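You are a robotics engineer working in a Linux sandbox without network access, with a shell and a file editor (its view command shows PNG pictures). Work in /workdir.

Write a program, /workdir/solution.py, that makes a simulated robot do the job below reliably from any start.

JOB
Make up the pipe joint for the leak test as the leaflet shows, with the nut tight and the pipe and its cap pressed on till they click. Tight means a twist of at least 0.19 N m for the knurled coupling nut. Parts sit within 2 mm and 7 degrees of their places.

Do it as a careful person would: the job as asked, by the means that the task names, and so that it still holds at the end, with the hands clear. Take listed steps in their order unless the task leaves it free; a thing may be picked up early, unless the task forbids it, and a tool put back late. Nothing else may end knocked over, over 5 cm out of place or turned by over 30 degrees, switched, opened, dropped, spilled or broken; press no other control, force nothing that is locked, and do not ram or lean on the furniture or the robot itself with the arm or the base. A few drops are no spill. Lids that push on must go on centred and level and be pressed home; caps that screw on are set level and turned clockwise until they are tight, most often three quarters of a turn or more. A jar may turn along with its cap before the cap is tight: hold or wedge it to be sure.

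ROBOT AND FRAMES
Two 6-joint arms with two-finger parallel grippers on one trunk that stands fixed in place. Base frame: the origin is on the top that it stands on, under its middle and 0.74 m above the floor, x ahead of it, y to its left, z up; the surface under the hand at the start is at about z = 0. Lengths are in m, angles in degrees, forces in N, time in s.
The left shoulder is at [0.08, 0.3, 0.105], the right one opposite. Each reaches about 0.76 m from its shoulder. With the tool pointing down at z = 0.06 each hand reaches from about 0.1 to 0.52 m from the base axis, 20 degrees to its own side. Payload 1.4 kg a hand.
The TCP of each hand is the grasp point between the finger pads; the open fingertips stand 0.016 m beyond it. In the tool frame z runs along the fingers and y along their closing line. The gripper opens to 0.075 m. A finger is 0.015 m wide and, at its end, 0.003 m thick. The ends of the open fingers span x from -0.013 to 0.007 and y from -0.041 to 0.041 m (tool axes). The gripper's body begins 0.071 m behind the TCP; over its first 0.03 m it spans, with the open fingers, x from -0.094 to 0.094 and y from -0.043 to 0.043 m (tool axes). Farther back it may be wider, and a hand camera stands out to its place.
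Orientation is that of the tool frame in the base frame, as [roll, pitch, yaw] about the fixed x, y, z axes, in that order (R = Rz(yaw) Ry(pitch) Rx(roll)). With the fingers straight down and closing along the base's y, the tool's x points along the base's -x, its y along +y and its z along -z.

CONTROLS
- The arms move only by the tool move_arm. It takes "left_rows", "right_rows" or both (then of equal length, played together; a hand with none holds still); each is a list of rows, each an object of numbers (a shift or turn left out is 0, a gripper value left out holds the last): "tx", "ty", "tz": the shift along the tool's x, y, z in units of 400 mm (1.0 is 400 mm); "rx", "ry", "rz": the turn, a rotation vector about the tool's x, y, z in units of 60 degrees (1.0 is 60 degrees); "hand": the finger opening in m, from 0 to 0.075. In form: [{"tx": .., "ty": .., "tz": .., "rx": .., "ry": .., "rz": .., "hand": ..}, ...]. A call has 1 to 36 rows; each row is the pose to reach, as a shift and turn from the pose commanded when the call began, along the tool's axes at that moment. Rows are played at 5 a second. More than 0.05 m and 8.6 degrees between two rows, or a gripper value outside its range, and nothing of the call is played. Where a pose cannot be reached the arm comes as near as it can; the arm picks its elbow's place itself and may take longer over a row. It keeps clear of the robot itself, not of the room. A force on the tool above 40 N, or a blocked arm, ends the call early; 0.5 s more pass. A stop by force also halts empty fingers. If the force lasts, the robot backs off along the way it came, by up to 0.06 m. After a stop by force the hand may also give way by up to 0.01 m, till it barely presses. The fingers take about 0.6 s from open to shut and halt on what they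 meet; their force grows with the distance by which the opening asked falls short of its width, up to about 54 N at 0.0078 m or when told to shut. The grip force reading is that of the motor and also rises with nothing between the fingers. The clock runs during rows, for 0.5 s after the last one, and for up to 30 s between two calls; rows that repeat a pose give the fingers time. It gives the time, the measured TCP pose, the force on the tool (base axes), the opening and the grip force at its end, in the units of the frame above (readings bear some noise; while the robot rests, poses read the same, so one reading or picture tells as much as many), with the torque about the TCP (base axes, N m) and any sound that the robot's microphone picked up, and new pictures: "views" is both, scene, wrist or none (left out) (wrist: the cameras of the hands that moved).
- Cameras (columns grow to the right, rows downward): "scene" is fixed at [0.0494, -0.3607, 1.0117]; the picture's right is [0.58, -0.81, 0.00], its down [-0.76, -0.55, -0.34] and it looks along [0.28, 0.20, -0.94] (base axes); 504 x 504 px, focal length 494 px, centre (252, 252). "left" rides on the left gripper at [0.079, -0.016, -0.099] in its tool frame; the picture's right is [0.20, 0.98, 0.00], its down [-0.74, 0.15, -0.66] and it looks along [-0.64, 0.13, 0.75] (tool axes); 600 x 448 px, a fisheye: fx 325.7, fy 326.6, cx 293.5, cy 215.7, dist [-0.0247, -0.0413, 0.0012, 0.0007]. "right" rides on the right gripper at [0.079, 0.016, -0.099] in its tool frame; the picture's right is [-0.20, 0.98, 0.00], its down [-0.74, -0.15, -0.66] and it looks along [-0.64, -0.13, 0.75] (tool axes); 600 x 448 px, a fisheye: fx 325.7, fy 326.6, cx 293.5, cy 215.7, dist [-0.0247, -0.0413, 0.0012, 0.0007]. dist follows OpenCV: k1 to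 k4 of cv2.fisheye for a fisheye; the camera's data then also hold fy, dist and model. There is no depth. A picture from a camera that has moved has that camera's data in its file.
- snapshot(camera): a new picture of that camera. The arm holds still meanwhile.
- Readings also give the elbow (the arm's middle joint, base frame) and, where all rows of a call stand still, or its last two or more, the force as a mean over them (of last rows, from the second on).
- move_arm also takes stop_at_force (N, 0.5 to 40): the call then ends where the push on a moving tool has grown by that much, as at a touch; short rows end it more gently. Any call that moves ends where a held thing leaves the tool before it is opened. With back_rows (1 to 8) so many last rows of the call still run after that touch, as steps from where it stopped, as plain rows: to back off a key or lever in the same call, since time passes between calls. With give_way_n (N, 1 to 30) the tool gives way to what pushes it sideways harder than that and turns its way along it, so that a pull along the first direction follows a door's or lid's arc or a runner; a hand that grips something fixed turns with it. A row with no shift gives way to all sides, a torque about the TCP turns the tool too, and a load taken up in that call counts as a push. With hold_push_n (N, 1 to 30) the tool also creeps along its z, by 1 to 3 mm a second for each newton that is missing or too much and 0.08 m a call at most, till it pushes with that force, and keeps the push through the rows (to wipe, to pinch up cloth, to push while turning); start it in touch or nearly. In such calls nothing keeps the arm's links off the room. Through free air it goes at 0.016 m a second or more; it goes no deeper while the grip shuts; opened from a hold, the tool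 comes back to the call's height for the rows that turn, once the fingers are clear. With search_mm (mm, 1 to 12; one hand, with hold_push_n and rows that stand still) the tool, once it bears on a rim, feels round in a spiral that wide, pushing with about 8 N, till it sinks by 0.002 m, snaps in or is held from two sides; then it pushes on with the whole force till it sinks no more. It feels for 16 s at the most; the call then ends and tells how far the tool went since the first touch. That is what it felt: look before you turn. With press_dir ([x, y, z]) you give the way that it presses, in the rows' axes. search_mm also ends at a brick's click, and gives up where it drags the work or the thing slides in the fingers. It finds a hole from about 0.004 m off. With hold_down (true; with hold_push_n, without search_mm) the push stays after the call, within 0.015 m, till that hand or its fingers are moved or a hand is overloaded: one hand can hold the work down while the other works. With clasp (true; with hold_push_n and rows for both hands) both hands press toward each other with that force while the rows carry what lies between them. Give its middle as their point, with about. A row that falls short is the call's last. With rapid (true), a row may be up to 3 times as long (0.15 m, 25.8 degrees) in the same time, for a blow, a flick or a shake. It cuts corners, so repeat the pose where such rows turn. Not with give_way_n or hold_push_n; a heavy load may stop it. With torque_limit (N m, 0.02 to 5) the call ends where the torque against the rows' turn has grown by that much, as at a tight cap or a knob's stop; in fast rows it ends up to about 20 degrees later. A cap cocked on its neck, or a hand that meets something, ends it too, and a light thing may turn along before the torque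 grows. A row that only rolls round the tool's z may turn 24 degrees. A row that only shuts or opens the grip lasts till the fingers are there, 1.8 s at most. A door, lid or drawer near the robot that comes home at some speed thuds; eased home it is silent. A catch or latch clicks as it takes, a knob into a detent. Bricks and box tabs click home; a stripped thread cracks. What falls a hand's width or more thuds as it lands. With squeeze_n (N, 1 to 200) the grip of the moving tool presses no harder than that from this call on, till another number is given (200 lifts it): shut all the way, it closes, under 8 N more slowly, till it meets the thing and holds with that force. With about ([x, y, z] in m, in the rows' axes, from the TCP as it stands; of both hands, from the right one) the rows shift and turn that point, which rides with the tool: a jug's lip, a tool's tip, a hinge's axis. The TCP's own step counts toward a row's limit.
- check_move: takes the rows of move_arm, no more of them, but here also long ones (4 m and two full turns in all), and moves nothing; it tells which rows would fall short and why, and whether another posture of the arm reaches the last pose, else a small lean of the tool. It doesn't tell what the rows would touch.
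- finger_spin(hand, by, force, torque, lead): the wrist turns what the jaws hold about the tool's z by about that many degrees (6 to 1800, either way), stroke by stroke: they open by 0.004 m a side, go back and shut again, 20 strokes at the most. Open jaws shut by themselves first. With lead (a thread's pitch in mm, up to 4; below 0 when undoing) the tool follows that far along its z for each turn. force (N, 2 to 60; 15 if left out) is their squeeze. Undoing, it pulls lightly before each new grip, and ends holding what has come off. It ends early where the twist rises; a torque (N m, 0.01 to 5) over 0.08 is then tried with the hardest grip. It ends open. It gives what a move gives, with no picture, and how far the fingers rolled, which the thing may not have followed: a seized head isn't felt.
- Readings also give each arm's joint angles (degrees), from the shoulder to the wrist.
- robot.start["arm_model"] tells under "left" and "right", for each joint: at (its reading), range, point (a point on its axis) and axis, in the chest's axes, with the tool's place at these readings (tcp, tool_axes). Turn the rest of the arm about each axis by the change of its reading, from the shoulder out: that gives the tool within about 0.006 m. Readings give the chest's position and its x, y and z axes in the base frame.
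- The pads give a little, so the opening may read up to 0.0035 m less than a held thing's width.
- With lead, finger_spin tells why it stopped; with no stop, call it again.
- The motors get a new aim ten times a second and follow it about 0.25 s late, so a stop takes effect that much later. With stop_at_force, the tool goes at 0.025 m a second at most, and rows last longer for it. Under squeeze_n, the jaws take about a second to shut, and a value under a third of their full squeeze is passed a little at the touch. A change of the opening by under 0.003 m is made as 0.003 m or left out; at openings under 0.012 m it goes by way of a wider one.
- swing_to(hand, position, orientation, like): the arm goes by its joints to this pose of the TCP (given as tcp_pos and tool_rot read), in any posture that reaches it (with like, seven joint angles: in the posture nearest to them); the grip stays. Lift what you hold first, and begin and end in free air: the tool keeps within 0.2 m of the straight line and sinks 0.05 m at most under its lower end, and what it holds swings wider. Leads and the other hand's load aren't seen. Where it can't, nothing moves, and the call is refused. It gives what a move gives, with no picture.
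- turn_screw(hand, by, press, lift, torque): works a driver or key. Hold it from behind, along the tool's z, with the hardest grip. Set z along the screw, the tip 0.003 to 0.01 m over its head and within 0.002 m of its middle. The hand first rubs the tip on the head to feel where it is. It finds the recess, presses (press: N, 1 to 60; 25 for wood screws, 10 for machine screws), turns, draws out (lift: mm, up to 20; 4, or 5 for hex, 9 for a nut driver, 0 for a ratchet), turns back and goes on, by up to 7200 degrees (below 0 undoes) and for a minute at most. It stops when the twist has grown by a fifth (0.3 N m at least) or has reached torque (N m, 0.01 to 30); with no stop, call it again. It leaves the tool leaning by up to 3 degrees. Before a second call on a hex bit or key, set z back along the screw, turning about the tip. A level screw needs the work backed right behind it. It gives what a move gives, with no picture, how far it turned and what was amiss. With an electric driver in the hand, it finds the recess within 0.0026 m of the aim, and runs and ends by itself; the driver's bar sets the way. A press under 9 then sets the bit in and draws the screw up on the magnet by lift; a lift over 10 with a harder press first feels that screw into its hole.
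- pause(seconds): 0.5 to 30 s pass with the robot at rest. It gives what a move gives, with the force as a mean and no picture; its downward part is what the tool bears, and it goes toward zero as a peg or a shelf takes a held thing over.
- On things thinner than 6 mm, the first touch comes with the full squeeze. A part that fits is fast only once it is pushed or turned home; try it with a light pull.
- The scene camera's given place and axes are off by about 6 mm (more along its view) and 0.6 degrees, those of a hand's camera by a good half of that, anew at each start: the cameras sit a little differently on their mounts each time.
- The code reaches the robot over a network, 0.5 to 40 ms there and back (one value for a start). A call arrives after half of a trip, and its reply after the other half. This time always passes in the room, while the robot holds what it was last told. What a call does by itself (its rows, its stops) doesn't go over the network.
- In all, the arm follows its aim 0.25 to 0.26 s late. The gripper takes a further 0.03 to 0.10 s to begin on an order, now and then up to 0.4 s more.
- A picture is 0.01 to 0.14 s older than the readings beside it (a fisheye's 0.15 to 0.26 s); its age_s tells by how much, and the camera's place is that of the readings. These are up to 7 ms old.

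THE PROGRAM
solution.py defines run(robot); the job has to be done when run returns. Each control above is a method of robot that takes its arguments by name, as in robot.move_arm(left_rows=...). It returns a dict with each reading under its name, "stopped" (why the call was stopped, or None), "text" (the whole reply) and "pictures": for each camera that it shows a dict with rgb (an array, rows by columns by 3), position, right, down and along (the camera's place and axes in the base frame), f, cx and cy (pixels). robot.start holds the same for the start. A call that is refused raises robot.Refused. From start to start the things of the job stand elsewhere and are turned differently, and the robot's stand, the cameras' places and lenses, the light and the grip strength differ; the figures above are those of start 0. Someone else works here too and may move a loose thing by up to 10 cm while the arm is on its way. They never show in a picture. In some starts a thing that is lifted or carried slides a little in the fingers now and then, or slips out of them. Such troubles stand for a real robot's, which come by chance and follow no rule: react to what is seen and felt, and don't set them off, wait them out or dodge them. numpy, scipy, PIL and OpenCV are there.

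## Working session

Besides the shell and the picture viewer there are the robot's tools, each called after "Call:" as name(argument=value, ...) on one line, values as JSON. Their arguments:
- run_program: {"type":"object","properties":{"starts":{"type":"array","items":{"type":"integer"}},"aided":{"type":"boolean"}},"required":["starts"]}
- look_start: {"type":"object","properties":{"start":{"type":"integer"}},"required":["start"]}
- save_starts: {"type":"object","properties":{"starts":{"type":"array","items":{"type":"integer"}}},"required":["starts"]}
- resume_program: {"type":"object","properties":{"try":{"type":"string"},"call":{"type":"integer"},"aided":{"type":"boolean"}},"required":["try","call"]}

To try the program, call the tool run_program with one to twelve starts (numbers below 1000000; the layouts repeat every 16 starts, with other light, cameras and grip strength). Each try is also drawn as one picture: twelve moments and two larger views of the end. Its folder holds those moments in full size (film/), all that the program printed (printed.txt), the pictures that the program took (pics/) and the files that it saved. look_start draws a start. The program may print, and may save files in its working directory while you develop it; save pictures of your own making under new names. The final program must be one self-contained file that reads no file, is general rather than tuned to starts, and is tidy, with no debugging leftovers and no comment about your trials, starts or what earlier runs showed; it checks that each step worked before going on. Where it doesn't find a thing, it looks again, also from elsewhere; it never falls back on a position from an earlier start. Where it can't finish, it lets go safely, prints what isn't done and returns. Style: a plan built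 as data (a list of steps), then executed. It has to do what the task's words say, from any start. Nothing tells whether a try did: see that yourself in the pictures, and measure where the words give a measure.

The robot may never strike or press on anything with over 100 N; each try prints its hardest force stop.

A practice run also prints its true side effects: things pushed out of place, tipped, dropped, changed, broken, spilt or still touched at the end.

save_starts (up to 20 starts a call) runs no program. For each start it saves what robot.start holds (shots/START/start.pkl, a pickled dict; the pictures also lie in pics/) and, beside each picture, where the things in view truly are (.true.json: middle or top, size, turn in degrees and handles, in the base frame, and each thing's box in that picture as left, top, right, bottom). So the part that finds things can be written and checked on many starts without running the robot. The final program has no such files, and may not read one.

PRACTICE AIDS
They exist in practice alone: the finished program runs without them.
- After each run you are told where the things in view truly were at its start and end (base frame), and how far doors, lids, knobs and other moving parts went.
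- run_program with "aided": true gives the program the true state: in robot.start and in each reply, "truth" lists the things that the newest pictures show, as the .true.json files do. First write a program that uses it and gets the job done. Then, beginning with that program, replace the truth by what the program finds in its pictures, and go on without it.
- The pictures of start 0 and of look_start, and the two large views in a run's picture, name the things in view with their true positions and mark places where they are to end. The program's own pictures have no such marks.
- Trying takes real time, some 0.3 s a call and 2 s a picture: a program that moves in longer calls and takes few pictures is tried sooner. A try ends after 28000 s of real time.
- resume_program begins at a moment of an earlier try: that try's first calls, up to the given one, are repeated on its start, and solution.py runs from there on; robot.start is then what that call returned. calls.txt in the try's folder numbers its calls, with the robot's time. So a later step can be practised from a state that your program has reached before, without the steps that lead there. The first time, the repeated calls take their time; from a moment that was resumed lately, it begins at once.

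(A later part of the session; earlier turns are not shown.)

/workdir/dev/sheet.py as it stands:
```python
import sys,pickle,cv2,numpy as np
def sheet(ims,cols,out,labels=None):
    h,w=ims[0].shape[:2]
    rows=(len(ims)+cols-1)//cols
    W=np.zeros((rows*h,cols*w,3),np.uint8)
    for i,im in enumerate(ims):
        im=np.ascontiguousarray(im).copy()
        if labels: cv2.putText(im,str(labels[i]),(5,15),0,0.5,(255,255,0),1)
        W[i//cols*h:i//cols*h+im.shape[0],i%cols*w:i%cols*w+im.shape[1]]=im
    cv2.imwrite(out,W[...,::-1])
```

```bash
cd /workdir; cat src/b_shapes.py src/c_vision.py
```

```text
# ---------------------------------------------------------------- shapes

# Colour channels; each reads higher on its material than on what surrounds it.
LIGHT, DARK, RED, BLUE, BRASS = range(5)
CHANNELS = np.array([[0.30, 0.50, 0.20], [-0.30, -0.50, -0.20], [0.9, -0.6, -0.3],
                     [-0.7, 0.0, 0.7], [0.5, 0.3, -0.8]], np.float32)
GAMMAS = np.array([2.1, 2.1, 1.6, 1.6, 1.6], np.float32)
PLATE_CURVES = 1000


class Edges:
    """Edge points, the way along each, the way into its stronger side, its channel and its curve."""
    FIELDS = ("point", "along", "inward", "channel", "curve", "tag")

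    def __init__(self, *values):
        for name, value in zip(self.FIELDS, values):
            setattr(self, name, np.asarray(value))

    def __getitem__(self, keep):
        return Edges(*(getattr(self, name)[keep] for name in self.FIELDS))

    def __len__(self):
        return len(self.point)

    @staticmethod
    def join(parts):
        return Edges(*(np.concatenate([getattr(e, name) for e in parts]) for name in Edges.FIELDS))

    def placed(self, pose):
        return Edges(pose(self.point), self.along @ pose.R.T, self.inward @ pose.R.T,
                     self.channel, self.curve, self.tag)


class Turned:
    """A solid of revolution about z, from a closed profile that runs up its outer wall.

    A corner is (radius, height, marks) in mm. Its marks say what to look for in a picture:
    o  its circle where that is an outline,     h  the same, as the lit rim of a dark hole,
    c  its circle where it is a crease,         s  the outline of the wall up to the next corner,
    b  its circle as the foot of a brass stud,  n  circle and wall are of brass.
    """

    def __init__(self, channel, corners):
        self.channel = channel
        self.marks = [c[2] for c in corners]
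        self.set_profile(np.array([c[:2] for c in corners], float) * MM)

    def set_profile(self, rz):
        self.rz = rz
        self.run = unit(np.roll(rz, -1, 0) - rz)
        self.normal = np.c_[self.run[:, 1], -self.run[:, 0]]
        self.radius, self.height = rz[:, 0].max(), rz[:, 1].max()

    def edges(self, eye, spacing):
        parts = []
        for i, marks in enumerate(self.marks):
            channel = BRASS if "n" in marks else self.channel
            if set(marks) & set("ohcb"):
                parts.append(self._circle(i, marks, channel, eye, spacing))
            if "s" in marks:
                parts += self._wall(i, channel, eye, spacing)
        found = Edges.join(parts)
        return found[~self.hides(found.point + 0.15 * MM * found.tag[:, 3:], eye)]

    def _circle(self, i, marks, channel, eye, spacing):
        r, z = self.rz[i]
        phi = np.linspace(0, 2 * np.pi, max(12, int(2 * np.pi * r / spacing)), endpoint=False)
        out = np.c_[np.cos(phi), np.sin(phi), 0 * phi]

        def spun(v):
            return v[0] * out + v[1] * UP

        point = spun((r, z))
        view = unit(eye - point)
        before, after = ((spun(self.normal[k]) * view).sum(1) for k in (i - 1, i))
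        crease = (before > 0) & (after > 0)
        outline = before * after < 0
        after_is_lit = self.normal[i, 1] > self.normal[i - 1, 1]
        if "b" in marks:
            keep, use_after, channels = crease, crease, np.full(len(phi), BRASS)
        else:
            keep = (outline & bool(set(marks) & set("oh"))) | (crease & ("c" in marks))
            use_after = np.where(crease, after_is_lit, after > 0)
            channels = np.where(crease | ("h" in marks), LIGHT, channel)
        inward = np.where(use_after[:, None], spun(self.run[i]), -spun(self.run[i - 1]))
        lift = spun(unit(self.normal[i] + self.normal[i - 1]))
        tag = np.c_[np.full(len(phi), i), 0 * phi, phi, lift]
        return Edges(point, np.cross(UP, out), inward, channels, 4 * i + crease, tag)[keep]

    def _wall(self, i, channel, eye, spacing):
        a, b = self.rz[i], self.rz[(i + 1) % len(self.rz)]
        nr, nz = self.normal[i]
        reach = nr * np.hypot(eye[0], eye[1])
        lean = nr * a[0] + nz * (a[1] - eye[2])
        if abs(lean) >= abs(reach):
            return []
        count = max(1, int(np.linalg.norm(b - a) / spacing))
        share = (np.arange(count) + 0.5) / count
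        rz = a + share[:, None] * (b - a)
        parts = []
        for side in (0, 1):
            phi = np.arctan2(eye[1], eye[0]) + (2 * side - 1) * np.arccos(lean / reach)
            out = np.array([np.cos(phi), np.sin(phi), 0])
            one = np.ones((count, 1))
            normal = one * (nr * out + nz * UP)
            parts.append(Edges(rz[:, :1] * out + rz[:, 1:] * UP, one * (self.run[i, 0] * out + self.run[i, 1] * UP),
                               -normal, np.full(count, channel), np.full(count, 4 * i + 2 + side),
                               np.c_[one * i, share, one * phi, normal]))
        return parts

    def hides(self, points, eye):
        """Which of the points have this solid between them and the eye."""
        d = eye - points
        hit = np.zeros(len(points), bool)
        dd, pd, pp = (d[:, :2] ** 2).sum(1), (points[:, :2] * d[:, :2]).sum(1), (points[:, :2] ** 2).sum(1)
        with np.errstate(divide="ignore", invalid="ignore"):
            for (r0, z0), (r1, z1) in zip(self.rz, np.roll(self.rz, -1, 0)):
                if abs(z1 - z0) < 1e-5:
                    s = (z0 - points[:, 2]) / d[:, 2]
                    r2 = pp + s * (2 * pd + s * dd)
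                    hit |= (s > 0) & (s < 1) & (r2 >= min(r0, r1) ** 2) & (r2 <= max(r0, r1) ** 2)
                elif max(r0, r1) > 0:
                    k = (r1 - r0) / (z1 - z0)
                    e, f = r0 + k * (points[:, 2] - z0), k * d[:, 2]
                    a, b = dd - f * f, pd - e * f
                    root = np.sqrt(b * b - a * (pp - e * e))
                    for s in ((root - b) / a, (-root - b) / a):
                        z = points[:, 2] + s * d[:, 2]
                        hit |= (s > 0) & (s < 1) & (z >= min(z0, z1)) & (z <= max(z0, z1))
        return hit


class Plate:
    """A flat box that lies on the table; sizes in mm."""

    def __init__(self, length, width, height, channel):
        self.half = np.array([length, width]) * MM / 2
        self.height, self.channel = height * MM, channel
        self.radius = float(np.linalg.norm(self.half))

    def edges(self, eye, spacing):
        parts = []
        for i, out in enumerate(np.array([[1.0, 0, 0], [0, 1, 0], [-1, 0, 0], [0, -1, 0]])):
            along = np.cross(UP, out)
            depth, span = self.half[i % 2], self.half[1 - i % 2] - 3 * MM
            s = np.linspace(-span, span, max(4, int(span / spacing)))[:, None]
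            one = np.ones_like(s)
            facing = (eye @ out - depth) / np.linalg.norm(eye - depth * out)
            if not -0.02 < facing < 0.12:
                near = facing > 0
                line = (depth + (0 if near else 0.3 * MM)) * out + s * along + self.height * UP
                parts.append(Edges(line, one * along, -one * out, np.full(len(s), LIGHT if near else self.channel),
                                   np.full(len(s), PLATE_CURVES + i), np.c_[one * i, s, one * 0, one * out]))
        return Edges.join(parts)

    def hides(self, points, eye):
        return np.zeros(len(points), bool)


class Stand:
    """The fitting on its plate."""

    def __init__(self, plate, fitting):
        self.plate, self.fitting = plate, fitting
        self.radius, self.height = plate.radius, fitting.height

    def edges(self, eye, spacing):
        plate = self.plate.edges(eye, spacing)
        return Edges.join([plate[~self.fitting.hides(plate.point, eye)], self.fitting.edges(eye, spacing)])

    def hides(self, points, eye):
        return self.fitting.hides(points, eye)


class Fingertips:
    """The outlines of the two wide open fingertips as the hand's own camera sees them; mm in the tool frame."""

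    def __init__(self, *outlines):
        parts = []
        for n, corners in enumerate(np.array(o) * MM for o in outlines):
            for i, (a, b) in enumerate(zip(corners[:-1], corners[1:])):
                count = max(1, int(np.linalg.norm((b - a)[1:]) / MM))
                points = a + (np.arange(count)[:, None] + 0.5) / count * (b - a)
                along = np.tile(unit(b - a), (count, 1))
                parts.append(Edges(points, along, np.cross(points - MOUNT.p, along), np.full(count, DARK),
                                   np.full(count, 10 * n + i), np.zeros((count, 6))))
        self.all = Edges.join(parts)
        self.radius = self.height = 0.04

    def edges(self, eye, spacing):
        return self.all

    def hides(self, points, eye):
        return np.zeros(len(points), bool)


def torus(middle, half_width, half_height, lift):
    a = np.linspace(0, 2 * np.pi, 16, endpoint=False) + np.pi / 16
    return [(middle + half_width * np.cos(t), lift + half_height * np.sin(t), "os") for t in a]


MOUNT = Pose(np.array([79.5, 16.3, -98.2]) * MM, turn([-0.5148, -0.6325, 1.6896]))
FINGER_HULLS = [np.array(h) * MM for h in (
    [(7, 0, 17), (7, 3, 17), (-3, 0, 19), (-13, 0, 14), (-33, 0, -12), (7, 9, -12), (7, 0, -12)],
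    [(7, 0, -11), (7, 9, -11), (-33, 0, -11), (-48, 0, -35), (-48, 0, -70), (8, 0, -70), (8, 29, -65), (6, 29, -46)])]
FITTING = Turned(DARK, [(0, 21, ""), (26, 21, ""), (26, 33, ""), (19.3, 33, "s"), (20.1, 68, ""), (21.6, 68, "s"),
                        (21.1, 85, "oc"), (17.8, 84.4, "hc"), (17.5, 66, ""), (13, 66, ""), (13, 40, ""), (0, 40, "")])
SHAPES = {
    "fingertips": Fingertips(LEFT_TIP, RIGHT_TIP),
    "stand": Stand(Plate(127.6, 127.6, 21.7, LIGHT), FITTING),
    "fitting": FITTING,
    "board": Plate(168.9, 188.9, 7.6, DARK),
    "pipe": Turned(BLUE, [(10.5, 0.5, ""), (12.6, 0.5, "os"), (12.6, 119.9, "o"), (10.9, 120.3, "hc")]),
    "seal": Turned(RED, torus(14.9, 1.9, 2.4, 3.0)),
    "thrust ring": Turned(DARK, [(13.1, 0.7, ""), (16.75, 0.7, "os"), (16.85, 11.95, "oc"), (13.1, 11.5, "hc")]),
    "grip ring": Turned(LIGHT, [(12.7, 0.3, ""), (17.2, 0.3, "os"), (17.2, 3.4, "os"), (15.35, 13, "o"),
                                (12.7, 13, "hc")]),
    "liner": Turned(BRASS, [(7.2, 0.7, ""), (9.5, 0.7, "os"), (9.85, 25, ""), (12.2, 25, "s"), (12.2, 27, "o"),
                            (7.2, 27.1, "hc")]),
    "nut": Turned(BLUE, [(21.5, 0.5, ""), (27, 0.5, "os"), (27.2, 33.6, "os"), (19.7, 42, "o"), (13.5, 42, "hc"),
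                         (13.5, 38, ""), (21.5, 28, "")]),
    "cap": Turned(DARK, [(13, 0, ""), (19.3, 0, "os"), (19.45, 31.1, "oc"), (16.4, 33.9, "o"), (4.8, 34.2, "bns"),
                         (4.1, 45.4, "on"), (0, 45.4, ""), (0, 28, ""), (13, 28, "")]),
}


# ---------------------------------------------------------------- pictures

class Thing:
    """A shape at a pose. Its freedom is the spread (m, rad) of each of the six ways that it may lie off."""

    def __init__(self, kind, pose, freedom=(0, 0, 0, 0, 0, 0)):
        self.kind, self.shape, self.pose = kind, SHAPES[kind], pose
        self.freedom = np.array(freedom, float)
        self.seen = 0.0

    def hides(self, points, eye):
        back = self.pose.inv()
        return self.shape.hides(back(points), back(eye))


class View:
    """One picture, its lens and the pose of its camera (x right, y down, z along the view)."""

    def __init__(self, picture):
        self.rgb = np.asarray(picture["rgb"])
        axes = np.array([picture["right"], picture["down"], picture["along"]], float).T
        self.pose = Pose(picture["position"], Rotation.from_matrix(axes).as_matrix())
        self.focal = np.array([picture["f"], picture.get("fy", picture["f"])], float)
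        self.centre = np.array([picture["cx"], picture["cy"]], float)
        self.dist = np.array(picture["dist"], float) if picture.get("model") == "fisheye" else None
        self.size = np.array(self.rgb.shape[1::-1])
        self.blind = np.zeros(self.rgb.shape[:2], np.uint8)
        if self.dist is not None:
            v, u = np.indices(self.blind.shape)
            self.blind[np.hypot(u - self.centre[0], v - self.centre[1]) > 285] = 1
        self.maps = self._channel_maps()

    def _channel_maps(self):
        """The picture, white-balanced and levelled on its bright greys, in each colour channel."""
        rgb = self.rgb.astype(np.float32)
        sample = rgb[::4, ::4].reshape(-1, 3)
        sample = sample[sample.max(1) < 250]
        level = sample.mean(1)
        white = np.median(sample[level >= np.percentile(level, 65)], 0)
        self.colour = (rgb / white * (white.mean() / max(white.mean(), 150.0))).astype(np.float32)
        return np.stack([self.colour ** g @ w for w, g in zip(CHANNELS, GAMMAS)], -1)

    def _bend(self, theta):
        t2, k = theta * theta, self.dist
        return 1 + t2 * (k[0] + t2 * (k[1] + t2 * (k[2] + t2 * k[3])))

    def pixels(self, local):
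        if self.dist is None:
            return local[..., :2] / np.maximum(local[..., 2:], 1e-6) * self.focal + self.centre
        r = np.maximum(np.hypot(local[..., 0], local[..., 1]), 1e-12)
        theta = np.minimum(np.arctan2(r, local[..., 2]), 1.4)
        return local[..., :2] * (theta * self._bend(theta) / r)[..., None] * self.focal + self.centre

    def project(self, points):
        return self.pixels((np.asarray(points, float) - self.pose.p) @ self.pose.R)

    def rays(self, uv):
        m = (np.asarray(uv, float) - self.centre) / self.focal
        if self.dist is None:
            return unit(np.concatenate([m, np.ones_like(m[..., :1])], -1)) @ self.pose.R.T
        d = np.maximum(np.linalg.norm(m, axis=-1, keepdims=True), 1e-12)
        theta = d
        for _ in range(10):
            theta = np.minimum(d / self._bend(theta), 1.4)
        return np.concatenate([m * np.sin(theta) / d, np.cos(theta)], -1) @ self.pose.R.T

    def on_level(self, uv, z):
        rays = self.rays(uv)
        return self.pose.p + rays * (z - self.pose.p[2]) / np.minimum(rays[..., 2:], -1e-3)

    def shows(self, uv, margin=3):
        inside = ((uv >= margin) & (uv <= self.size - 1 - margin)).all(-1)
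        at = np.clip(np.round(uv), 0, self.size - 1).astype(int)
        return inside & (self.blind[at[..., 1], at[..., 0]] == 0)

    def read(self, uv, channel):
        """Interpolated values at uv (points, samples, 2), each point in its own channel."""
        x = np.clip(uv[..., 0], 0, self.size[0] - 1.001)
        y = np.clip(uv[..., 1], 0, self.size[1] - 1.001)
        i, j = x.astype(int), y.astype(int)
        x, y, c, m = x - i, y - j, channel[:, None], self.maps
        return (m[j, i, c] * (1 - x) + m[j, i + 1, c] * x) * (1 - y) + (m[j + 1, i, c] * (1 - x) + m[j + 1, i + 1, c] * x) * y

    def outline(self, thing, others=(), spacing_px=3.0):
        """The edges of a thing that the camera can see, their pixels and their inward normals."""
        eye = self.pose.p
        spacing = spacing_px * np.linalg.norm(thing.pose.p - eye) / self.focal[0]
        edges = thing.shape.edges(thing.pose.inv()(eye), spacing).placed(thing.pose)
        uv = self.project(edges.point)
        keep = self.shows(uv)
        edges, uv = edges[keep], uv[keep]
        along = unit(self.project(edges.point + 1e-4 * edges.along) - uv)
        normal = np.c_[-along[:, 1], along[:, 0]]
        normal *= np.sign(((self.project(edges.point + 1e-4 * edges.inward) - uv) * normal).sum(1))[:, None]
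        keep = np.ones(len(uv), bool)
        for other in others:
            if other is not thing and isinstance(other.shape, Turned) and len(uv):
                keep &= ~other.hides(edges.point + 0.3 * MM * unit(eye - edges.point), eye)
        return edges[keep], uv[keep], normal[keep]

    def slopes(self, edges, uv, normal, reach):
        """How steeply each point's channel rises along its normal, pooled with its neighbours on the curve."""
        offsets = np.arange(-reach - 2, reach + 2.01, 0.5)
        line = uv[:, None] + offsets[:, None] * normal[:, None]
        side = np.c_[-normal[:, 1], normal[:, 0]][:, None]
        values = sum(self.read(line + k * side, edges.channel) for k in (-1, 0, 1)) / 3
        slope = 2 * ndimage.gaussian_filter1d(values, 1.6, axis=1, order=1, mode="nearest")
        gamma = GAMMAS[edges.channel]
        light = self.read(line[:, ::2], np.full(len(uv), LIGHT)).mean(1) ** (1 / GAMMAS[LIGHT])
        slope *= self.shows(line, 1) / (gamma * np.maximum(light, 0.15) ** (gamma - 1))[:, None]
        joined = ((np.diff(edges.curve) == 0) & (np.linalg.norm(np.diff(uv, axis=0), axis=1) < 15))[:, None]
        pooled, count = slope.copy(), np.ones((len(uv), 1))
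        pooled[1:] += 0.6 * joined * slope[:-1]
        pooled[:-1] += 0.6 * joined * slope[1:]
        count[1:] += 0.6 * joined
        count[:-1] += 0.6 * joined
        return offsets[3:-3], (pooled / count)[:, 3:-3]

    def find_edges(self, edges, uv, normal, reach):
        """For each point, how far along its normal the real edge lies, and how well that shows (0 to 1)."""
        offsets, slope = self.slopes(edges, uv, normal, reach)
        left, mid, right = slope[:, :-2], slope[:, 1:-1], slope[:, 2:]
        peaks = np.where((mid >= left) & (mid > right) & (mid > 0), mid, 0)
        best = np.argmax(peaks * np.exp(-0.5 * (offsets[1:-1] / (0.7 * reach)) ** 2), 1)
        rows = np.arange(len(uv))
        a, b, c = left[rows, best], mid[rows, best], right[rows, best]
        shift = offsets[1:-1][best] + 0.25 * np.clip((a - c) / np.minimum(a - 2 * b + c, -1e-9), -1, 1)
        return shift, np.clip((peaks[rows, best] - 0.003) / 0.02, 0, 1)

    def shift_rates(self, points, normal):
        """Pixels along the normal for each metre that a point moves along x, y and z."""
        uv = self.project(points)
        return np.stack([((self.project(points + 1e-5 * e) - uv) * normal).sum(1) / 1e-5 for e in np.eye(3)], 1)
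```

```bash
cd /workdir; cat dev/lib.py dev/base.py dev/kin.py dev/errm.py
```

```text
import glob,pickle,sys
for _f in sorted(glob.glob('/workdir/src/[a-y]_*.py')):
    exec(compile(open(_f).read(),_f,'exec'),globals())
from sheet import sheet
np.set_printoptions(precision=2,suppress=True,linewidth=170)
KIND={'rubber seal':'seal','thrust ring':'thrust ring','grip ring':'grip ring','pipe liner':'liner','marked pipe':'pipe','knurled coupling nut':'nut','push-on cap':'cap'}
def yawR(d): return turn(np.radians(d)*UP)
def true_things(truth):
    T={}
    for t in truth:
        c=t['centre'];n=t['name']
        if n in KIND: T[n]=Thing(KIND[n],Pose([c[0],c[1],t['foot_top_z'][0]]))
        elif 'board' in n: T[n]=Thing('board',Pose([c[0],c[1],0],yawR(t['yaw'])))
        elif 'stand' in n:
            a=np.array([c[0],c[1],0])+yawR(t['yaw'])@[0,-0.013,0];T['plate']=Thing('plate',Pose(a,yawR(t['yaw'])));T['fitting']=Thing('fitting',Pose(a))
    return T
def overlay(view,things,k=2,reach=2.5,box=None,gamma=0.8):
    im=(255*(view.rgb/255.)**gamma).astype(np.uint8)
    im=cv2.resize(im,None,fx=k,fy=k,interpolation=cv2.INTER_CUBIC)
    for t in things:
        e,uv,n=view.outline(t,things)
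        if not len(e): continue
        s,w=view.find_edges(e,uv,n,reach)
        for u,ss,ww in zip(uv,s,w):
            col=(0,255,0) if ww>0.2 and abs(ss)<0.8 else (255,0,255)
            cv2.circle(im,tuple(np.round(((u+.5)*k-.5)*16).astype(int)),10,col,-1,cv2.LINE_AA,4)
    if box is not None: im=im[int(box[1]*k):int(box[3]*k),int(box[0]*k):int(box[2]*k)]
    return im
def read_pose(r,h='right'): return Pose(r[h+'_tcp_pos'],Rotation.from_euler('xyz',r[h+'_tool_rot'],degrees=True).as_matrix())
import numpy as np, pickle, os, time
from scipy.spatial.transform import Rotation as Rot
def ori(head,tilt):
    return Rot.from_euler('z',head,degrees=True).as_matrix()@Rot.from_euler('y',-tilt,degrees=True).as_matrix()@np.diag([-1.,1,-1])
class A:
    def __init__(s,robot,h='right'):
        s.r=robot;s.h=h;s.last=robot.start;s.log=[]
    def pose(s):
        return np.array(s.last[s.h+'_tcp_pos']),Rot.from_euler('xyz',s.last[s.h+'_tool_rot'],degrees=True).as_matrix()
    def call(s,name,tag='',**kw):
        r=getattr(s.r,name)(**kw)
        if s.h+'_tcp_pos' in r: s.last=r
        s.log.append((tag,name,kw,dict(r)))
        h=s.h
        print(tag,name,'t',r.get('t'),r.get(h+'_tcp_pos'),r.get(h+'_tool_rot'),'F',r.get(h+'_ft_force'),'T',r.get(h+'_ft_torque'),'o',r.get(h+'_opening'),r.get(h+'_gripper_force'),'stop',r.get('stopped'))
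        return r
    def rel(s,d,dR=np.eye(3),hand=None,step=0.03,astep=7,hold=0,tag='',**kw):
        p,R=s.pose()
        t=R.T@np.array(d,float); rv=np.degrees(R.T@Rot.from_matrix(dR).as_rotvec())
        n=int(max(1,np.ceil(np.linalg.norm(t)/step),np.ceil(np.linalg.norm(rv)/astep)))
        rows=[]
        for i in list(range(1,n+1))+[n]*hold:
            k=i/n
            row=dict(zip(('tx','ty','tz','rx','ry','rz'),map(float,np.r_[t*k/0.4,rv*k/60])))
            if hand is not None: row['hand']=hand
            rows.append(row)
        return s.call('move_arm',tag,**{s.h+'_rows':rows},**kw)
    def go(s,p1,R1,**kw):
        p,R=s.pose()
        return s.rel(np.array(p1)-p,R1@R.T,**kw)
    def save(s,name='log.pkl'):
        pickle.dump(s.log,open(name,'wb'))
def head(p,h='right'):
    return np.degrees(np.arctan2(p[1]-(0.3 if h=='left' else -0.3),p[0]-0.06))
import numpy as np, pickle
from scipy.spatial.transform import Rotation as Rot
from scipy.optimize import least_squares
IDX=[0,1,3,4,5,6]
class Kin:
    def __init__(s,m,chest):
        s.at=np.array(m['at'])[IDX]; s.rng=np.array(m['range'])[IDX]
        s.pt=np.array(m['point'])[IDX]+chest; s.ax=np.array(m['axis'])[IDX]
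        s.ax/=np.linalg.norm(s.ax,axis=1)[:,None]
        s.tcp=np.array(m['tcp'])+chest; s.R=Rot.from_matrix(np.array(m['tool_axes']).T).as_matrix()
    def fk(s,q):
        R=np.eye(3);t=np.zeros(3)
        for i in range(6):
            Ri=Rot.from_rotvec(s.ax[i]*np.radians(q[i]-s.at[i])).as_matrix()
            t=t+R@(s.pt[i]-Ri@s.pt[i]);R=R@Ri
        return R@s.tcp+t,R@s.R
    def ik(s,p,R,q0=None,margin=2):
        def f(q):
            a,B=s.fk(q); return np.r_[(a-p)*1000,np.degrees(Rot.from_matrix(B@R.T).as_rotvec())*3]
        lo,hi=s.rng[:,0]+margin,s.rng[:,1]-margin
        q0=np.clip(s.at if q0 is None else q0,lo+.1,hi-.1)
        r=least_squares(f,q0,bounds=(lo,hi))
        return r.x,np.linalg.norm(r.fun)
def ori(head,tilt):
    R0=np.diag([-1.,1,-1])
    return Rot.from_euler('z',head,degrees=True).as_matrix()@Rot.from_euler('y',-tilt,degrees=True).as_matrix()@R0
def load(i=0):
    s=pickle.load(open(f'/workdir/shots/{i}/start.pkl','rb'))
    return {h:Kin(s['arm_model'][h],np.array(s['chest position'])) for h in('left','right')}
from lib import *
from kin import Kin,IDX
from scipy.optimize import least_squares
def joints(K,q):
    T=Pose();out=[]
    for i in range(6):
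        out.append((T(K.pt[i]),T.R@K.ax[i]))
        Ri=turn(K.ax[i]*np.radians(q[i]-K.at[i])); T=T@Pose(K.pt[i]-Ri@K.pt[i],Ri)
    return out,T@Pose(K.tcp,K.R)
def grav(J,tool):
    m=[(1,(J[1][0]+J[2][0])/2,1.5),(2,(J[2][0]+J[3][0])/2,1.0),(3,J[4][0],0.45),(4,J[5][0],0.4),(5,tool([-0.04,0,-0.09]),0.6)]
    return np.array([sum(np.cross(c-J[i][0],-9.81*w*UP)@J[i][1] for k,c,w in m if k>=i) for i in range(6)])
def data(run):
    st=int(run.split('start')[1])%16
    s=pickle.load(open(f'../shots/{st}/start.pkl','rb'));K=Kin(s['arm_model']['right'],np.array(s['chest position']))
    L=pickle.load(open(f'../runs/{run}/log.pkl','rb'));D=[]
    for i,q,p,R,H,_ in pickle.load(open(f'fitb1.0_{run}.pkl','rb')):
        if q<0.55 or (run=='004_start10' and 22<=i<=27): continue
        r=L[i][3];qq=np.array(r['right_joint angles'])[IDX];J,tool=joints(K,qq)
        qp=np.array(L[i-1][3]['right_joint angles'])[IDX]
        D.append(dict(i=i,J=J,tool=read_pose(r),rep=View(r['pictures']['right']).pose,cam=Pose(p,R),H=H,g=grav(J,tool),dir=np.clip((qq-qp)/0.5,-1,1),q=qq))
    return D
def pred(d,x):
    dl=np.radians(x[:6]+x[6:12]*d['g']+x[24:30]*d['dir']+x[30:36]*np.tanh(d['g']/0.1)); T=Pose(x[12:15]*MM,turn(np.radians(x[15:18])))
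    for (p,a),e in zip(d['J'],dl):
        R=turn(a*e);T=T@Pose(p-R@p,R)
    return T@d['rep']@Pose(x[18:21]*MM,turn(np.radians(x[21:24])))
def fit(D,sig,show=False):
    sig=np.array(sig,float);free=sig>0
    Ws=[np.linalg.cholesky(np.linalg.inv(np.linalg.inv(d['H'])*4+np.diag([.0005]*3+[.002]*3)**2)).T for d in D]
    def full(y): x=np.zeros(36);x[free]=y;return x
    def f(y):
        x=full(y);return np.r_[np.concatenate([W@pred(d,x).minus(d['cam']) for d,W in zip(D,Ws)]),y/sig[free]]
    r=least_squares(f,np.zeros(free.sum()),loss='soft_l1');x=full(r.x)
    E=np.array([pred(d,x).minus(d['cam']) for d in D])*[1e3,1e3,1e3,57.3,57.3,57.3]
    print('  cost %.0f'%r.cost,'rms',np.sqrt((E**2).mean(0)),'\n    off',x[:6],'sag',x[6:12],'base',x[12:18],'\n    mount',x[18:24],'dir',x[24:30],'play',x[30:])
    if show:
        for d,e in zip(D,E): print(d['i'],e,d['q'].round())
if __name__=='__main__':
  for run in ('003_start3','004_start1','004_start7','004_start10'):
    D=data(run);print(run,len(D))
    fit(D,[4]*6+[0]*6+[15]*3+[0]*3+[3]*3+[.4]*3+[0]*12)
    fit(D,[4]*6+[0,.5,.5,1,1,0]+[15]*3+[.5]*3+[3]*3+[.4]*3+[.3]*12,show=run=='004_start1')
```

```bash
cd /workdir; cat dev/off.py dev/bundle.py dev/sheet.py; cat solution.py | head -80
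```

```text
from lib import *
def finger_mask(view,opening,mount):
    v=view; m=np.zeros_like(v.blind)
    for sg in(-1,1):
        for hull in ([(7,0,19),(7,4,19),(-6,0,21),(-16,0,13),(-38,0,-12),(7,9,-12),(7,0,-12)],[(7,0,-11),(7,9,-11),(-38,0,-11),(-50,0,-35),(-50,0,-70),(8,0,-70),(8,29,-65),(6,29,-46)]):
            P=np.array(hull,float)*MM; P[:,1]=sg*(P[:,1]+opening/2)
            cv2.fillConvexPoly(m,cv2.convexHull(np.round(v.pixels(mount.inv()(P))).astype(np.int32)),1)
    m[335:]=1
    v.blind|=cv2.dilate(m,np.ones((13,13),np.uint8))
def fit_cam(v,things,reaches=(12,8,6,4,3,2,2),sig=(0.02,0.1)):
    p0=v.pose; prior=np.diag(1/np.repeat(sig,3)**2)
    for reach in reaches:
        E=[v.outline(t,things) for t in things]; E=[e for e in E if len(e[0])>2]
        S=[v.find_edges(*e,reach) for e in E]
        P=np.vstack([e[0].point for e in E]);N=np.vstack([e[2] for e in E])
        s=np.concatenate([x[0] for x in S]);w=np.concatenate([x[1] for x in S])
        G=v.shift_rates(P,N); J=-np.c_[G,np.cross(P-v.pose.p,G)]
        d=np.zeros(6); e0=v.pose.minus(p0)
        for it in range(4):
            ww=w/(1+((s-J@d)/(reach/3))**2)/(reach/2)**2/4
            H=J.T@(J*ww[:,None])
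            d=np.linalg.solve(H+prior,J.T@(ww*s)-prior@e0)
        v.pose=v.pose.moved(d)
    r=s-J@d
    return (w*(np.abs(r)<1)).sum()/len(w),len(w),H
def coarse(v,things,span=70):
    best=[]
    m=cv2.GaussianBlur(v.maps,(0,0),2.5); gy,gx=np.gradient(m,axis=(0,1)); 
    p0=v.pose
    for dz in (-0.03,-0.015,0,0.015,0.03):
        v.pose=p0.shifted(UP*dz)
        E=[v.outline(t,things,7) for t in things]; E=[e for e in E if len(e[0])>2]
        P=np.vstack([e[0].point for e in E]);N=np.vstack([e[2] for e in E]);C=np.concatenate([e[0].channel for e in E])
        g=np.arange(-0.05,0.0501,0.002); D=np.stack(np.meshgrid(g,g,[0]),-1).reshape(-1,3)
        uv=v.project(P[None]-D[:,None]); ok=v.shows(uv); a=np.clip(np.round(uv),0,v.size-1).astype(int)
        sl=gx[a[...,1],a[...,0],C]*N[:,0]+gy[a[...,1],a[...,0],C]*N[:,1]
        sc=(np.clip(sl/0.02,-0.3,1)*ok).sum(1)/len(P)
        i=sc.argmax(); best.append((sc[i],v.pose.shifted(D[i])))
    return sorted(best,key=lambda b:-b[0])[:3]
if __name__=='__main__':
  out={}
  for run in sys.argv[1:]:
    L=pickle.load(open(f'../runs/{run}/log.pkl','rb')); res=[]; T={}
    for i,l in enumerate(L):
        r=l[3]
        T.update(true_things(r.get('truth',[])))
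        if 'right' not in r.get('pictures',{}) or l[0] in('fing',''): continue
        v=View(r['pictures']['right']); tool=read_pose(r); rep=v.pose
        finger_mask(v,r['right_opening'],tool.inv()@rep)
        th=[t for t in T.values() if np.linalg.norm(t.pose.p[:2]-tool.p[:2])<0.22]
        c=[]
        for sc,p in coarse(v,th):
            v.pose=p; q,n,H=fit_cam(v,th); c.append((q,n,v.pose,H))
        q,n,v.pose,H=max(c,key=lambda x:x[0])
        d=v.pose.minus(rep)
        print(run,i,l[0][:6],'q %.2f'%q,n,d[:3]*1000,np.degrees(d[3:]))
        res.append((i,q,v.pose.p,v.pose.R,H,{k:(t.kind,t.pose.p,t.pose.R) for k,t in T.items() if t in th}))
    pickle.dump(res,open(f'fit_{run}.pkl','wb'))
from off import *
import errm
import scipy.sparse as sp, scipy.sparse.linalg as sl
GAMMA=float(sys.argv[1]); runs=sys.argv[2:]
pics=[];objs={}
for run in runs:
    L=pickle.load(open(f'../runs/{run}/log.pkl','rb'))
    for i,q,p,R,H,T in pickle.load(open(f'fit_{run}.pkl','rb')):
        if q<0.55 or (run=='004_start10' and 22<=i<=28) or (run=='003_start3' and i==74): continue
        r=L[i][3];v=View(r['pictures']['right']);finger_mask(v,r['right_opening'],read_pose(r).inv()@v.pose);v.pose=Pose(p,R)
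        v.maps=v.maps.astype(np.float16); v.colour=None
        th=[]
        for n,(k,a,b) in T.items():
            key=(run,n,tuple(a.round(4)))
            if key not in objs: objs[key]=Thing(k,Pose(a,b)); objs[key].p0=objs[key].pose; objs[key].key=key
            th.append(objs[key])
        pics.append((run,i,v,th))
KD={run:{d['i']:d for d in errm.data(run)} for run in runs}
KS=np.array([4]*6+[0,.3,.3,1,1,0]+[15]*3+[.3]*3+[3]*3+[.4]*3+[.2]*12)
idx={};prior=[]
def par(key,sig):
    if key not in idx: idx[key]=len(idx);prior.append(sig)
    return idx[key]
val={}
rz0={k:s.rz.copy() for k,s in SHAPES.items() if isinstance(s,Turned)}
FIX={('fitting',6,1),('nut',3,1),('grip ring',3,1),('thrust ring',2,1),('liner',4,1)}
for it,reach in enumerate((3,3,3,2,2,2,2,2)):
    rows=[];cols=[];vals=[];rhs=[];n0=0;stat={}
    for run,i,v,th in pics:
        for t in th:
            e,uv,n=v.outline(t,th)
            if len(e)<3: continue
            s,w=v.find_edges(e,uv,n,reach); G=v.shift_rates(e.point,n)
            if isinstance(t.shape,Plate):
                off=np.array([val.get(('geo',t.kind,int(c) if t.kind=='plate' else int(c)%4),0) for c in e.curve])
                s=s-off*((G@t.pose.R)*e.tag[:,3:]).sum(1)
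            w=w/(1+(s/(reach/3))**2)/0.5**2/4; sw=np.sqrt(w)
            if isinstance(t.shape,Plate): sw*=0.6
            st=stat.setdefault(t.kind,[]);st+=list(s[w>0.1])
            def add(key,sig,col,m=None):
                m=np.ones(len(s),bool) if m is None else m
                if m.any(): rows.append(n0+np.nonzero(m)[0]);cols.append(np.full(m.sum(),par(key,sig)));vals.append((col*sw)[m])
            Jc=-np.c_[G,np.cross(e.point-v.pose.p,G)]
            for k in range(6): add(('cam',run,i,k),1,Jc[:,k])
            ok=(t.key[0],'fitting',t.key[2]) if t.kind=='plate' else t.key
            for k in range(2): add(('obj',ok,k),0.0004,G[:,k])
            Gl=G@t.pose.R
            if isinstance(t.shape,Plate):
                add(('obj',t.key,5),0.005,np.cross(e.point-t.pose.p,G)[:,2])
                add(('geo',t.kind,'w'),1e-6,(Gl*e.tag[:,3:]).sum(1)); cc=e.curve if t.kind=='plate' else e.curve%4; [add(('geo',t.kind,int(c)),0.002,(Gl*e.tag[:,3:]).sum(1),cc==c) for c in set(cc)]; add(('geo',t.kind,'h'),0.003,G[:,2])
            else:
                gr=Gl[:,0]*np.cos(e.tag[:,2])+Gl[:,1]*np.sin(e.tag[:,2]); nv=len(t.shape.rz)
                if t.kind=='seal':
                    j=e.tag[:,0].astype(int); a=(rz0['seal'][j]-[.015,.0025])/[.002,.0025]
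                    add(('geo','seal','mid'),.002,gr);add(('geo','seal','w'),.002,gr*a[:,0]);add(('geo','seal','h'),.002,Gl[:,2]*a[:,1]);add(('geo','seal','z'),.002,Gl[:,2])
                else:
                  for j in range(nv):
                    c=(e.tag[:,0]==j)*(1-e.tag[:,1])+((e.tag[:,0]+1)%nv==j)*e.tag[:,1]
                    add(('geo',t.kind,j,0),0.002,gr*c,c>0); add(('geo',t.kind,j,1),0.00003 if (t.kind,j,1) in FIX else 0.002,Gl[:,2]*c,c>0)
            rhs.append(s*sw);n0+=len(s)
    KE=[]
    for run,i,v,th in pics:
        if i not in KD[run]: continue
        x=np.array([val.get(('kin',run,k),0.) for k in range(36)]);d=KD[run][i];pr=errm.pred(d,x);W=1/np.array([.0007]*3+[.003]*3)
        e=pr.minus(v.pose);KE.append((run,i,e*[1e3,1e3,1e3,57,57,57]))
        for k in range(6): rows.append([n0+k]);cols.append([par(('cam',run,i,k),1)]);vals.append([W[k]])
        for k in np.nonzero(KS)[0]:
            rows.append(n0+np.arange(6));cols.append([par(('kin',run,k),KS[k])]*6);vals.append(-W*errm.pred(d,x+0.01*np.eye(36)[k]).minus(pr)/0.01)
        rhs.append(W*e);n0+=6
    A=sp.csr_matrix((np.concatenate(vals),(np.concatenate(rows),np.concatenate(cols))),shape=(n0,len(idx)));b=np.concatenate(rhs)
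    P=1/np.array(prior)**2; x0=np.array([0 if k[0]=='cam' else val.get(k,0) for k in idx])
    Hh=(A.T@A).toarray()+np.diag(P); d=np.linalg.solve(Hh,A.T@b-P*x0)
    for k,j in idx.items(): val[k]=val.get(k,0)+d[j]
    for run,i,v,th in pics: v.pose=v.pose.moved(np.array([d[idx[('cam',run,i,k)]] for k in range(6)]))
    for key,t in objs.items():
        ok=(key[0],'fitting',key[2]) if t.kind=='plate' else key
        t.pose=t.p0.moved(np.array([val.get(('obj',ok,0),0),val.get(('obj',ok,1),0),0,0,0,val.get(('obj',key,5),0)]))
    for k,s in SHAPES.items():
        if isinstance(s,Plate):
            s.half=s.half+d[idx[('geo',k,'w')]]; s.height+=d[idx[('geo',k,'h')]]
        elif k=='seal':
            a=(rz0[k]-[.015,.0025])/[.002,.0025]; g=lambda n:val[('geo',k,n)]
            s.set_profile(rz0[k]+[g('mid'),g('z')]+a*[g('w'),g('h')])
        else: s.set_profile(rz0[k]+np.array([[val.get(('geo',k,j,c),0) for c in(0,1)] for j in range(len(s.rz))]))
print({k:round(1.48*np.median(np.abs(x)),2) for k,x in stat.items()})
for k,s in SHAPES.items():
    if isinstance(s,Plate): print(k,s.half*2000,s.height*1000)
    elif k=='seal': print(k,[round(1000*val[('geo',k,n)],2) for n in('mid','w','h','z')])
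    else: print(k,' '.join(f'({a*1000:.2f},{b*1000:.2f},{m})' for (a,b),m in zip(s.rz,s.marks)))
print('stand',[(k[0],(t.pose.p-t.p0.p)[:2]*1000) for k,t in objs.items() if t.kind=='fitting'])
for run in runs:
    old={x[0]:x for x in pickle.load(open(f'fit_{run}.pkl','rb'))}
    pickle.dump([(i,old[i][1],v.pose.p,v.pose.R,old[i][4],{t.key[1]:(t.kind,t.pose.p,t.pose.R) for t in th}) for r,i,v,th in pics if r==run],open(f'fitb{GAMMA}_{run}.pkl','wb'))

print({k[1:]:round(1000*v,2) for k,v in val.items() if k[0]=='geo' and k[1] in('plate','board')})
for run in runs:
    x=np.array([val.get(('kin',run,k),0.) for k in range(36)]);print(run,'rms',np.sqrt(np.mean([e**2 for r,i,e in KE if r==run],0)))
    print('    off',x[:6],'sag',x[6:12],'base',x[12:18],'\n    mount',x[18:24],'dir',x[24:30],'play',x[30:])
for r,i,e in KE:
    if r=='004_start1' and i<15: print(i,e)
import sys,pickle,cv2,numpy as np
def sheet(ims,cols,out,labels=None):
    h,w=ims[0].shape[:2]
    rows=(len(ims)+cols-1)//cols
    W=np.zeros((rows*h,cols*w,3),np.uint8)
    for i,im in enumerate(ims):
        im=np.ascontiguousarray(im).copy()
        if labels: cv2.putText(im,str(labels[i]),(5,15),0,0.5,(255,255,0),1)
        W[i//cols*h:i//cols*h+im.shape[0],i%cols*w:i%cols*w+im.shape[1]]=im
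    cv2.imwrite(out,W[...,::-1])
import numpy as np, pickle, os, time
from scipy.spatial.transform import Rotation as Rot
def ori(head,tilt):
    return Rot.from_euler('z',head,degrees=True).as_matrix()@Rot.from_euler('y',-tilt,degrees=True).as_matrix()@np.diag([-1.,1,-1])
class A:
    def __init__(s,robot,h='right'):
        s.r=robot;s.h=h;s.last=robot.start;s.log=[]
    def pose(s):
        return np.array(s.last[s.h+'_tcp_pos']),Rot.from_euler('xyz',s.last[s.h+'_tool_rot'],degrees=True).as_matrix()
    def call(s,name,tag='',**kw):
        r=getattr(s.r,name)(**kw)
        if s.h+'_tcp_pos' in r: s.last=r
        s.log.append((tag,name,kw,dict(r)))
        h=s.h
        print(tag,name,'t',r.get('t'),r.get(h+'_tcp_pos'),r.get(h+'_tool_rot'),'F',r.get(h+'_ft_force'),'T',r.get(h+'_ft_torque'),'o',r.get(h+'_opening'),r.get(h+'_gripper_force'),'stop',r.get('stopped'))
        return r
    def rel(s,d,dR=np.eye(3),hand=None,step=0.03,astep=7,hold=0,tag='',**kw):
        p,R=s.pose()
        t=R.T@np.array(d,float); rv=np.degrees(R.T@Rot.from_matrix(dR).as_rotvec())
        n=int(max(1,np.ceil(np.linalg.norm(t)/step),np.ceil(np.linalg.norm(rv)/astep)))
        rows=[]
        for i in list(range(1,n+1))+[n]*hold:
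            k=i/n
            row=dict(zip(('tx','ty','tz','rx','ry','rz'),map(float,np.r_[t*k/0.4,rv*k/60])))
            if hand is not None: row['hand']=hand
            rows.append(row)
        return s.call('move_arm',tag,**{s.h+'_rows':rows},**kw)
    def go(s,p1,R1,**kw):
        p,R=s.pose()
        return s.rel(np.array(p1)-p,R1@R.T,**kw)
    def save(s,name='log.pkl'):
        pickle.dump(s.log,open(name,'wb'))
def head(p,h='right'):
    return np.degrees(np.arctan2(p[1]-(0.3 if h=='left' else -0.3),p[0]-0.06))
def run(robot):
    a=A(robot)
    T={t['name']:np.array(t['centre']) for t in robot.start['truth']}
    a.rel([0,0,0.07],Rot.from_euler('y',-15,degrees=True).as_matrix())
    S=T['fitting stand']
    def look(c,back,z,t,dh=0,tag='',side=0):
        h=head(c)+dh
        u=np.array([np.cos(np.radians(h)),np.sin(np.radians(h))])
        p=np.r_[c[:2]-back*u+side*np.array([-u[1],u[0]]),z]
        r=a.go(p,ori(h,t),tag=tag,hold=1,views='wrist')
        for t in r['truth']: T[t['name']]=np.array(t['centre'])
    look(S,0.08,0.19,15,tag='stand')
    look(S,0.05,0.15,10,tag='stand')
    look(S,0.0,0.12,0,tag='stand')
    look(S,0.0,0.12,25,tag='stand')
    look(S,0.04,0.11,25,tag='stand')
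    look(S,0.0,0.12,25,tag='stand')
    look(S,0.0,0.12,25,tag='stand',side=0.02)
    look(S,0.0,0.12,25,tag='stand')
    look(S,0.0,0.12,25,tag='stand',side=-0.02)
    look(S,0.0,0.12,25,tag='stand')
    look(S,0.0,0.125,10,dh=50,tag='stand')
    look(S,0.0,0.125,10,dh=-50,tag='stand')
    look(S,0.08,0.10,50,tag='stand')
    look(S,0.05,0.15,20,tag='stand')
    B=T['ring board']
    look(B,0.1,0.14,15,tag='rb')
    for n,t in (('rubber seal',20),('grip ring',25),('thrust ring',20),('pipe liner',30)):
        look(T[n],0.03,0.07,t-5,tag=n)
        look(T[n],0.0,0.058,t,tag=n)
        look(T[n],0.02,0.065,45,tag=n)
    look(B,0.1,0.15,15,tag='rb')
    look(S,0.05,0.18,20,tag='stand')
    C=T['coupling board']
    look(C,0.1,0.17,15,tag='cb')
    look(C,0.1,0.10,20,tag='cb')
    look(C,0.1,0.075,40,tag='cb')
    look(C,0.1,0.08,10,dh=-30,tag='cb')
    look(C,0.1,0.08,10,dh=30,tag='cb')
    look(C,0.07,0.16,15,tag='cb')
    look(T['marked pipe'],0.0,0.165,25,tag='cb')
    look(S,0.05,0.18,20,tag='stand')
    # the right gripper, seen by the left camera
    b=A(robot,'left'); b.last=a.last; b.log=a.log
    b.go([0.3,0.1,0.17],ori(-80,45))
    b.go([0.3,0.02,0.17],ori(-85,45),views='wrist',tag='Lview')
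```

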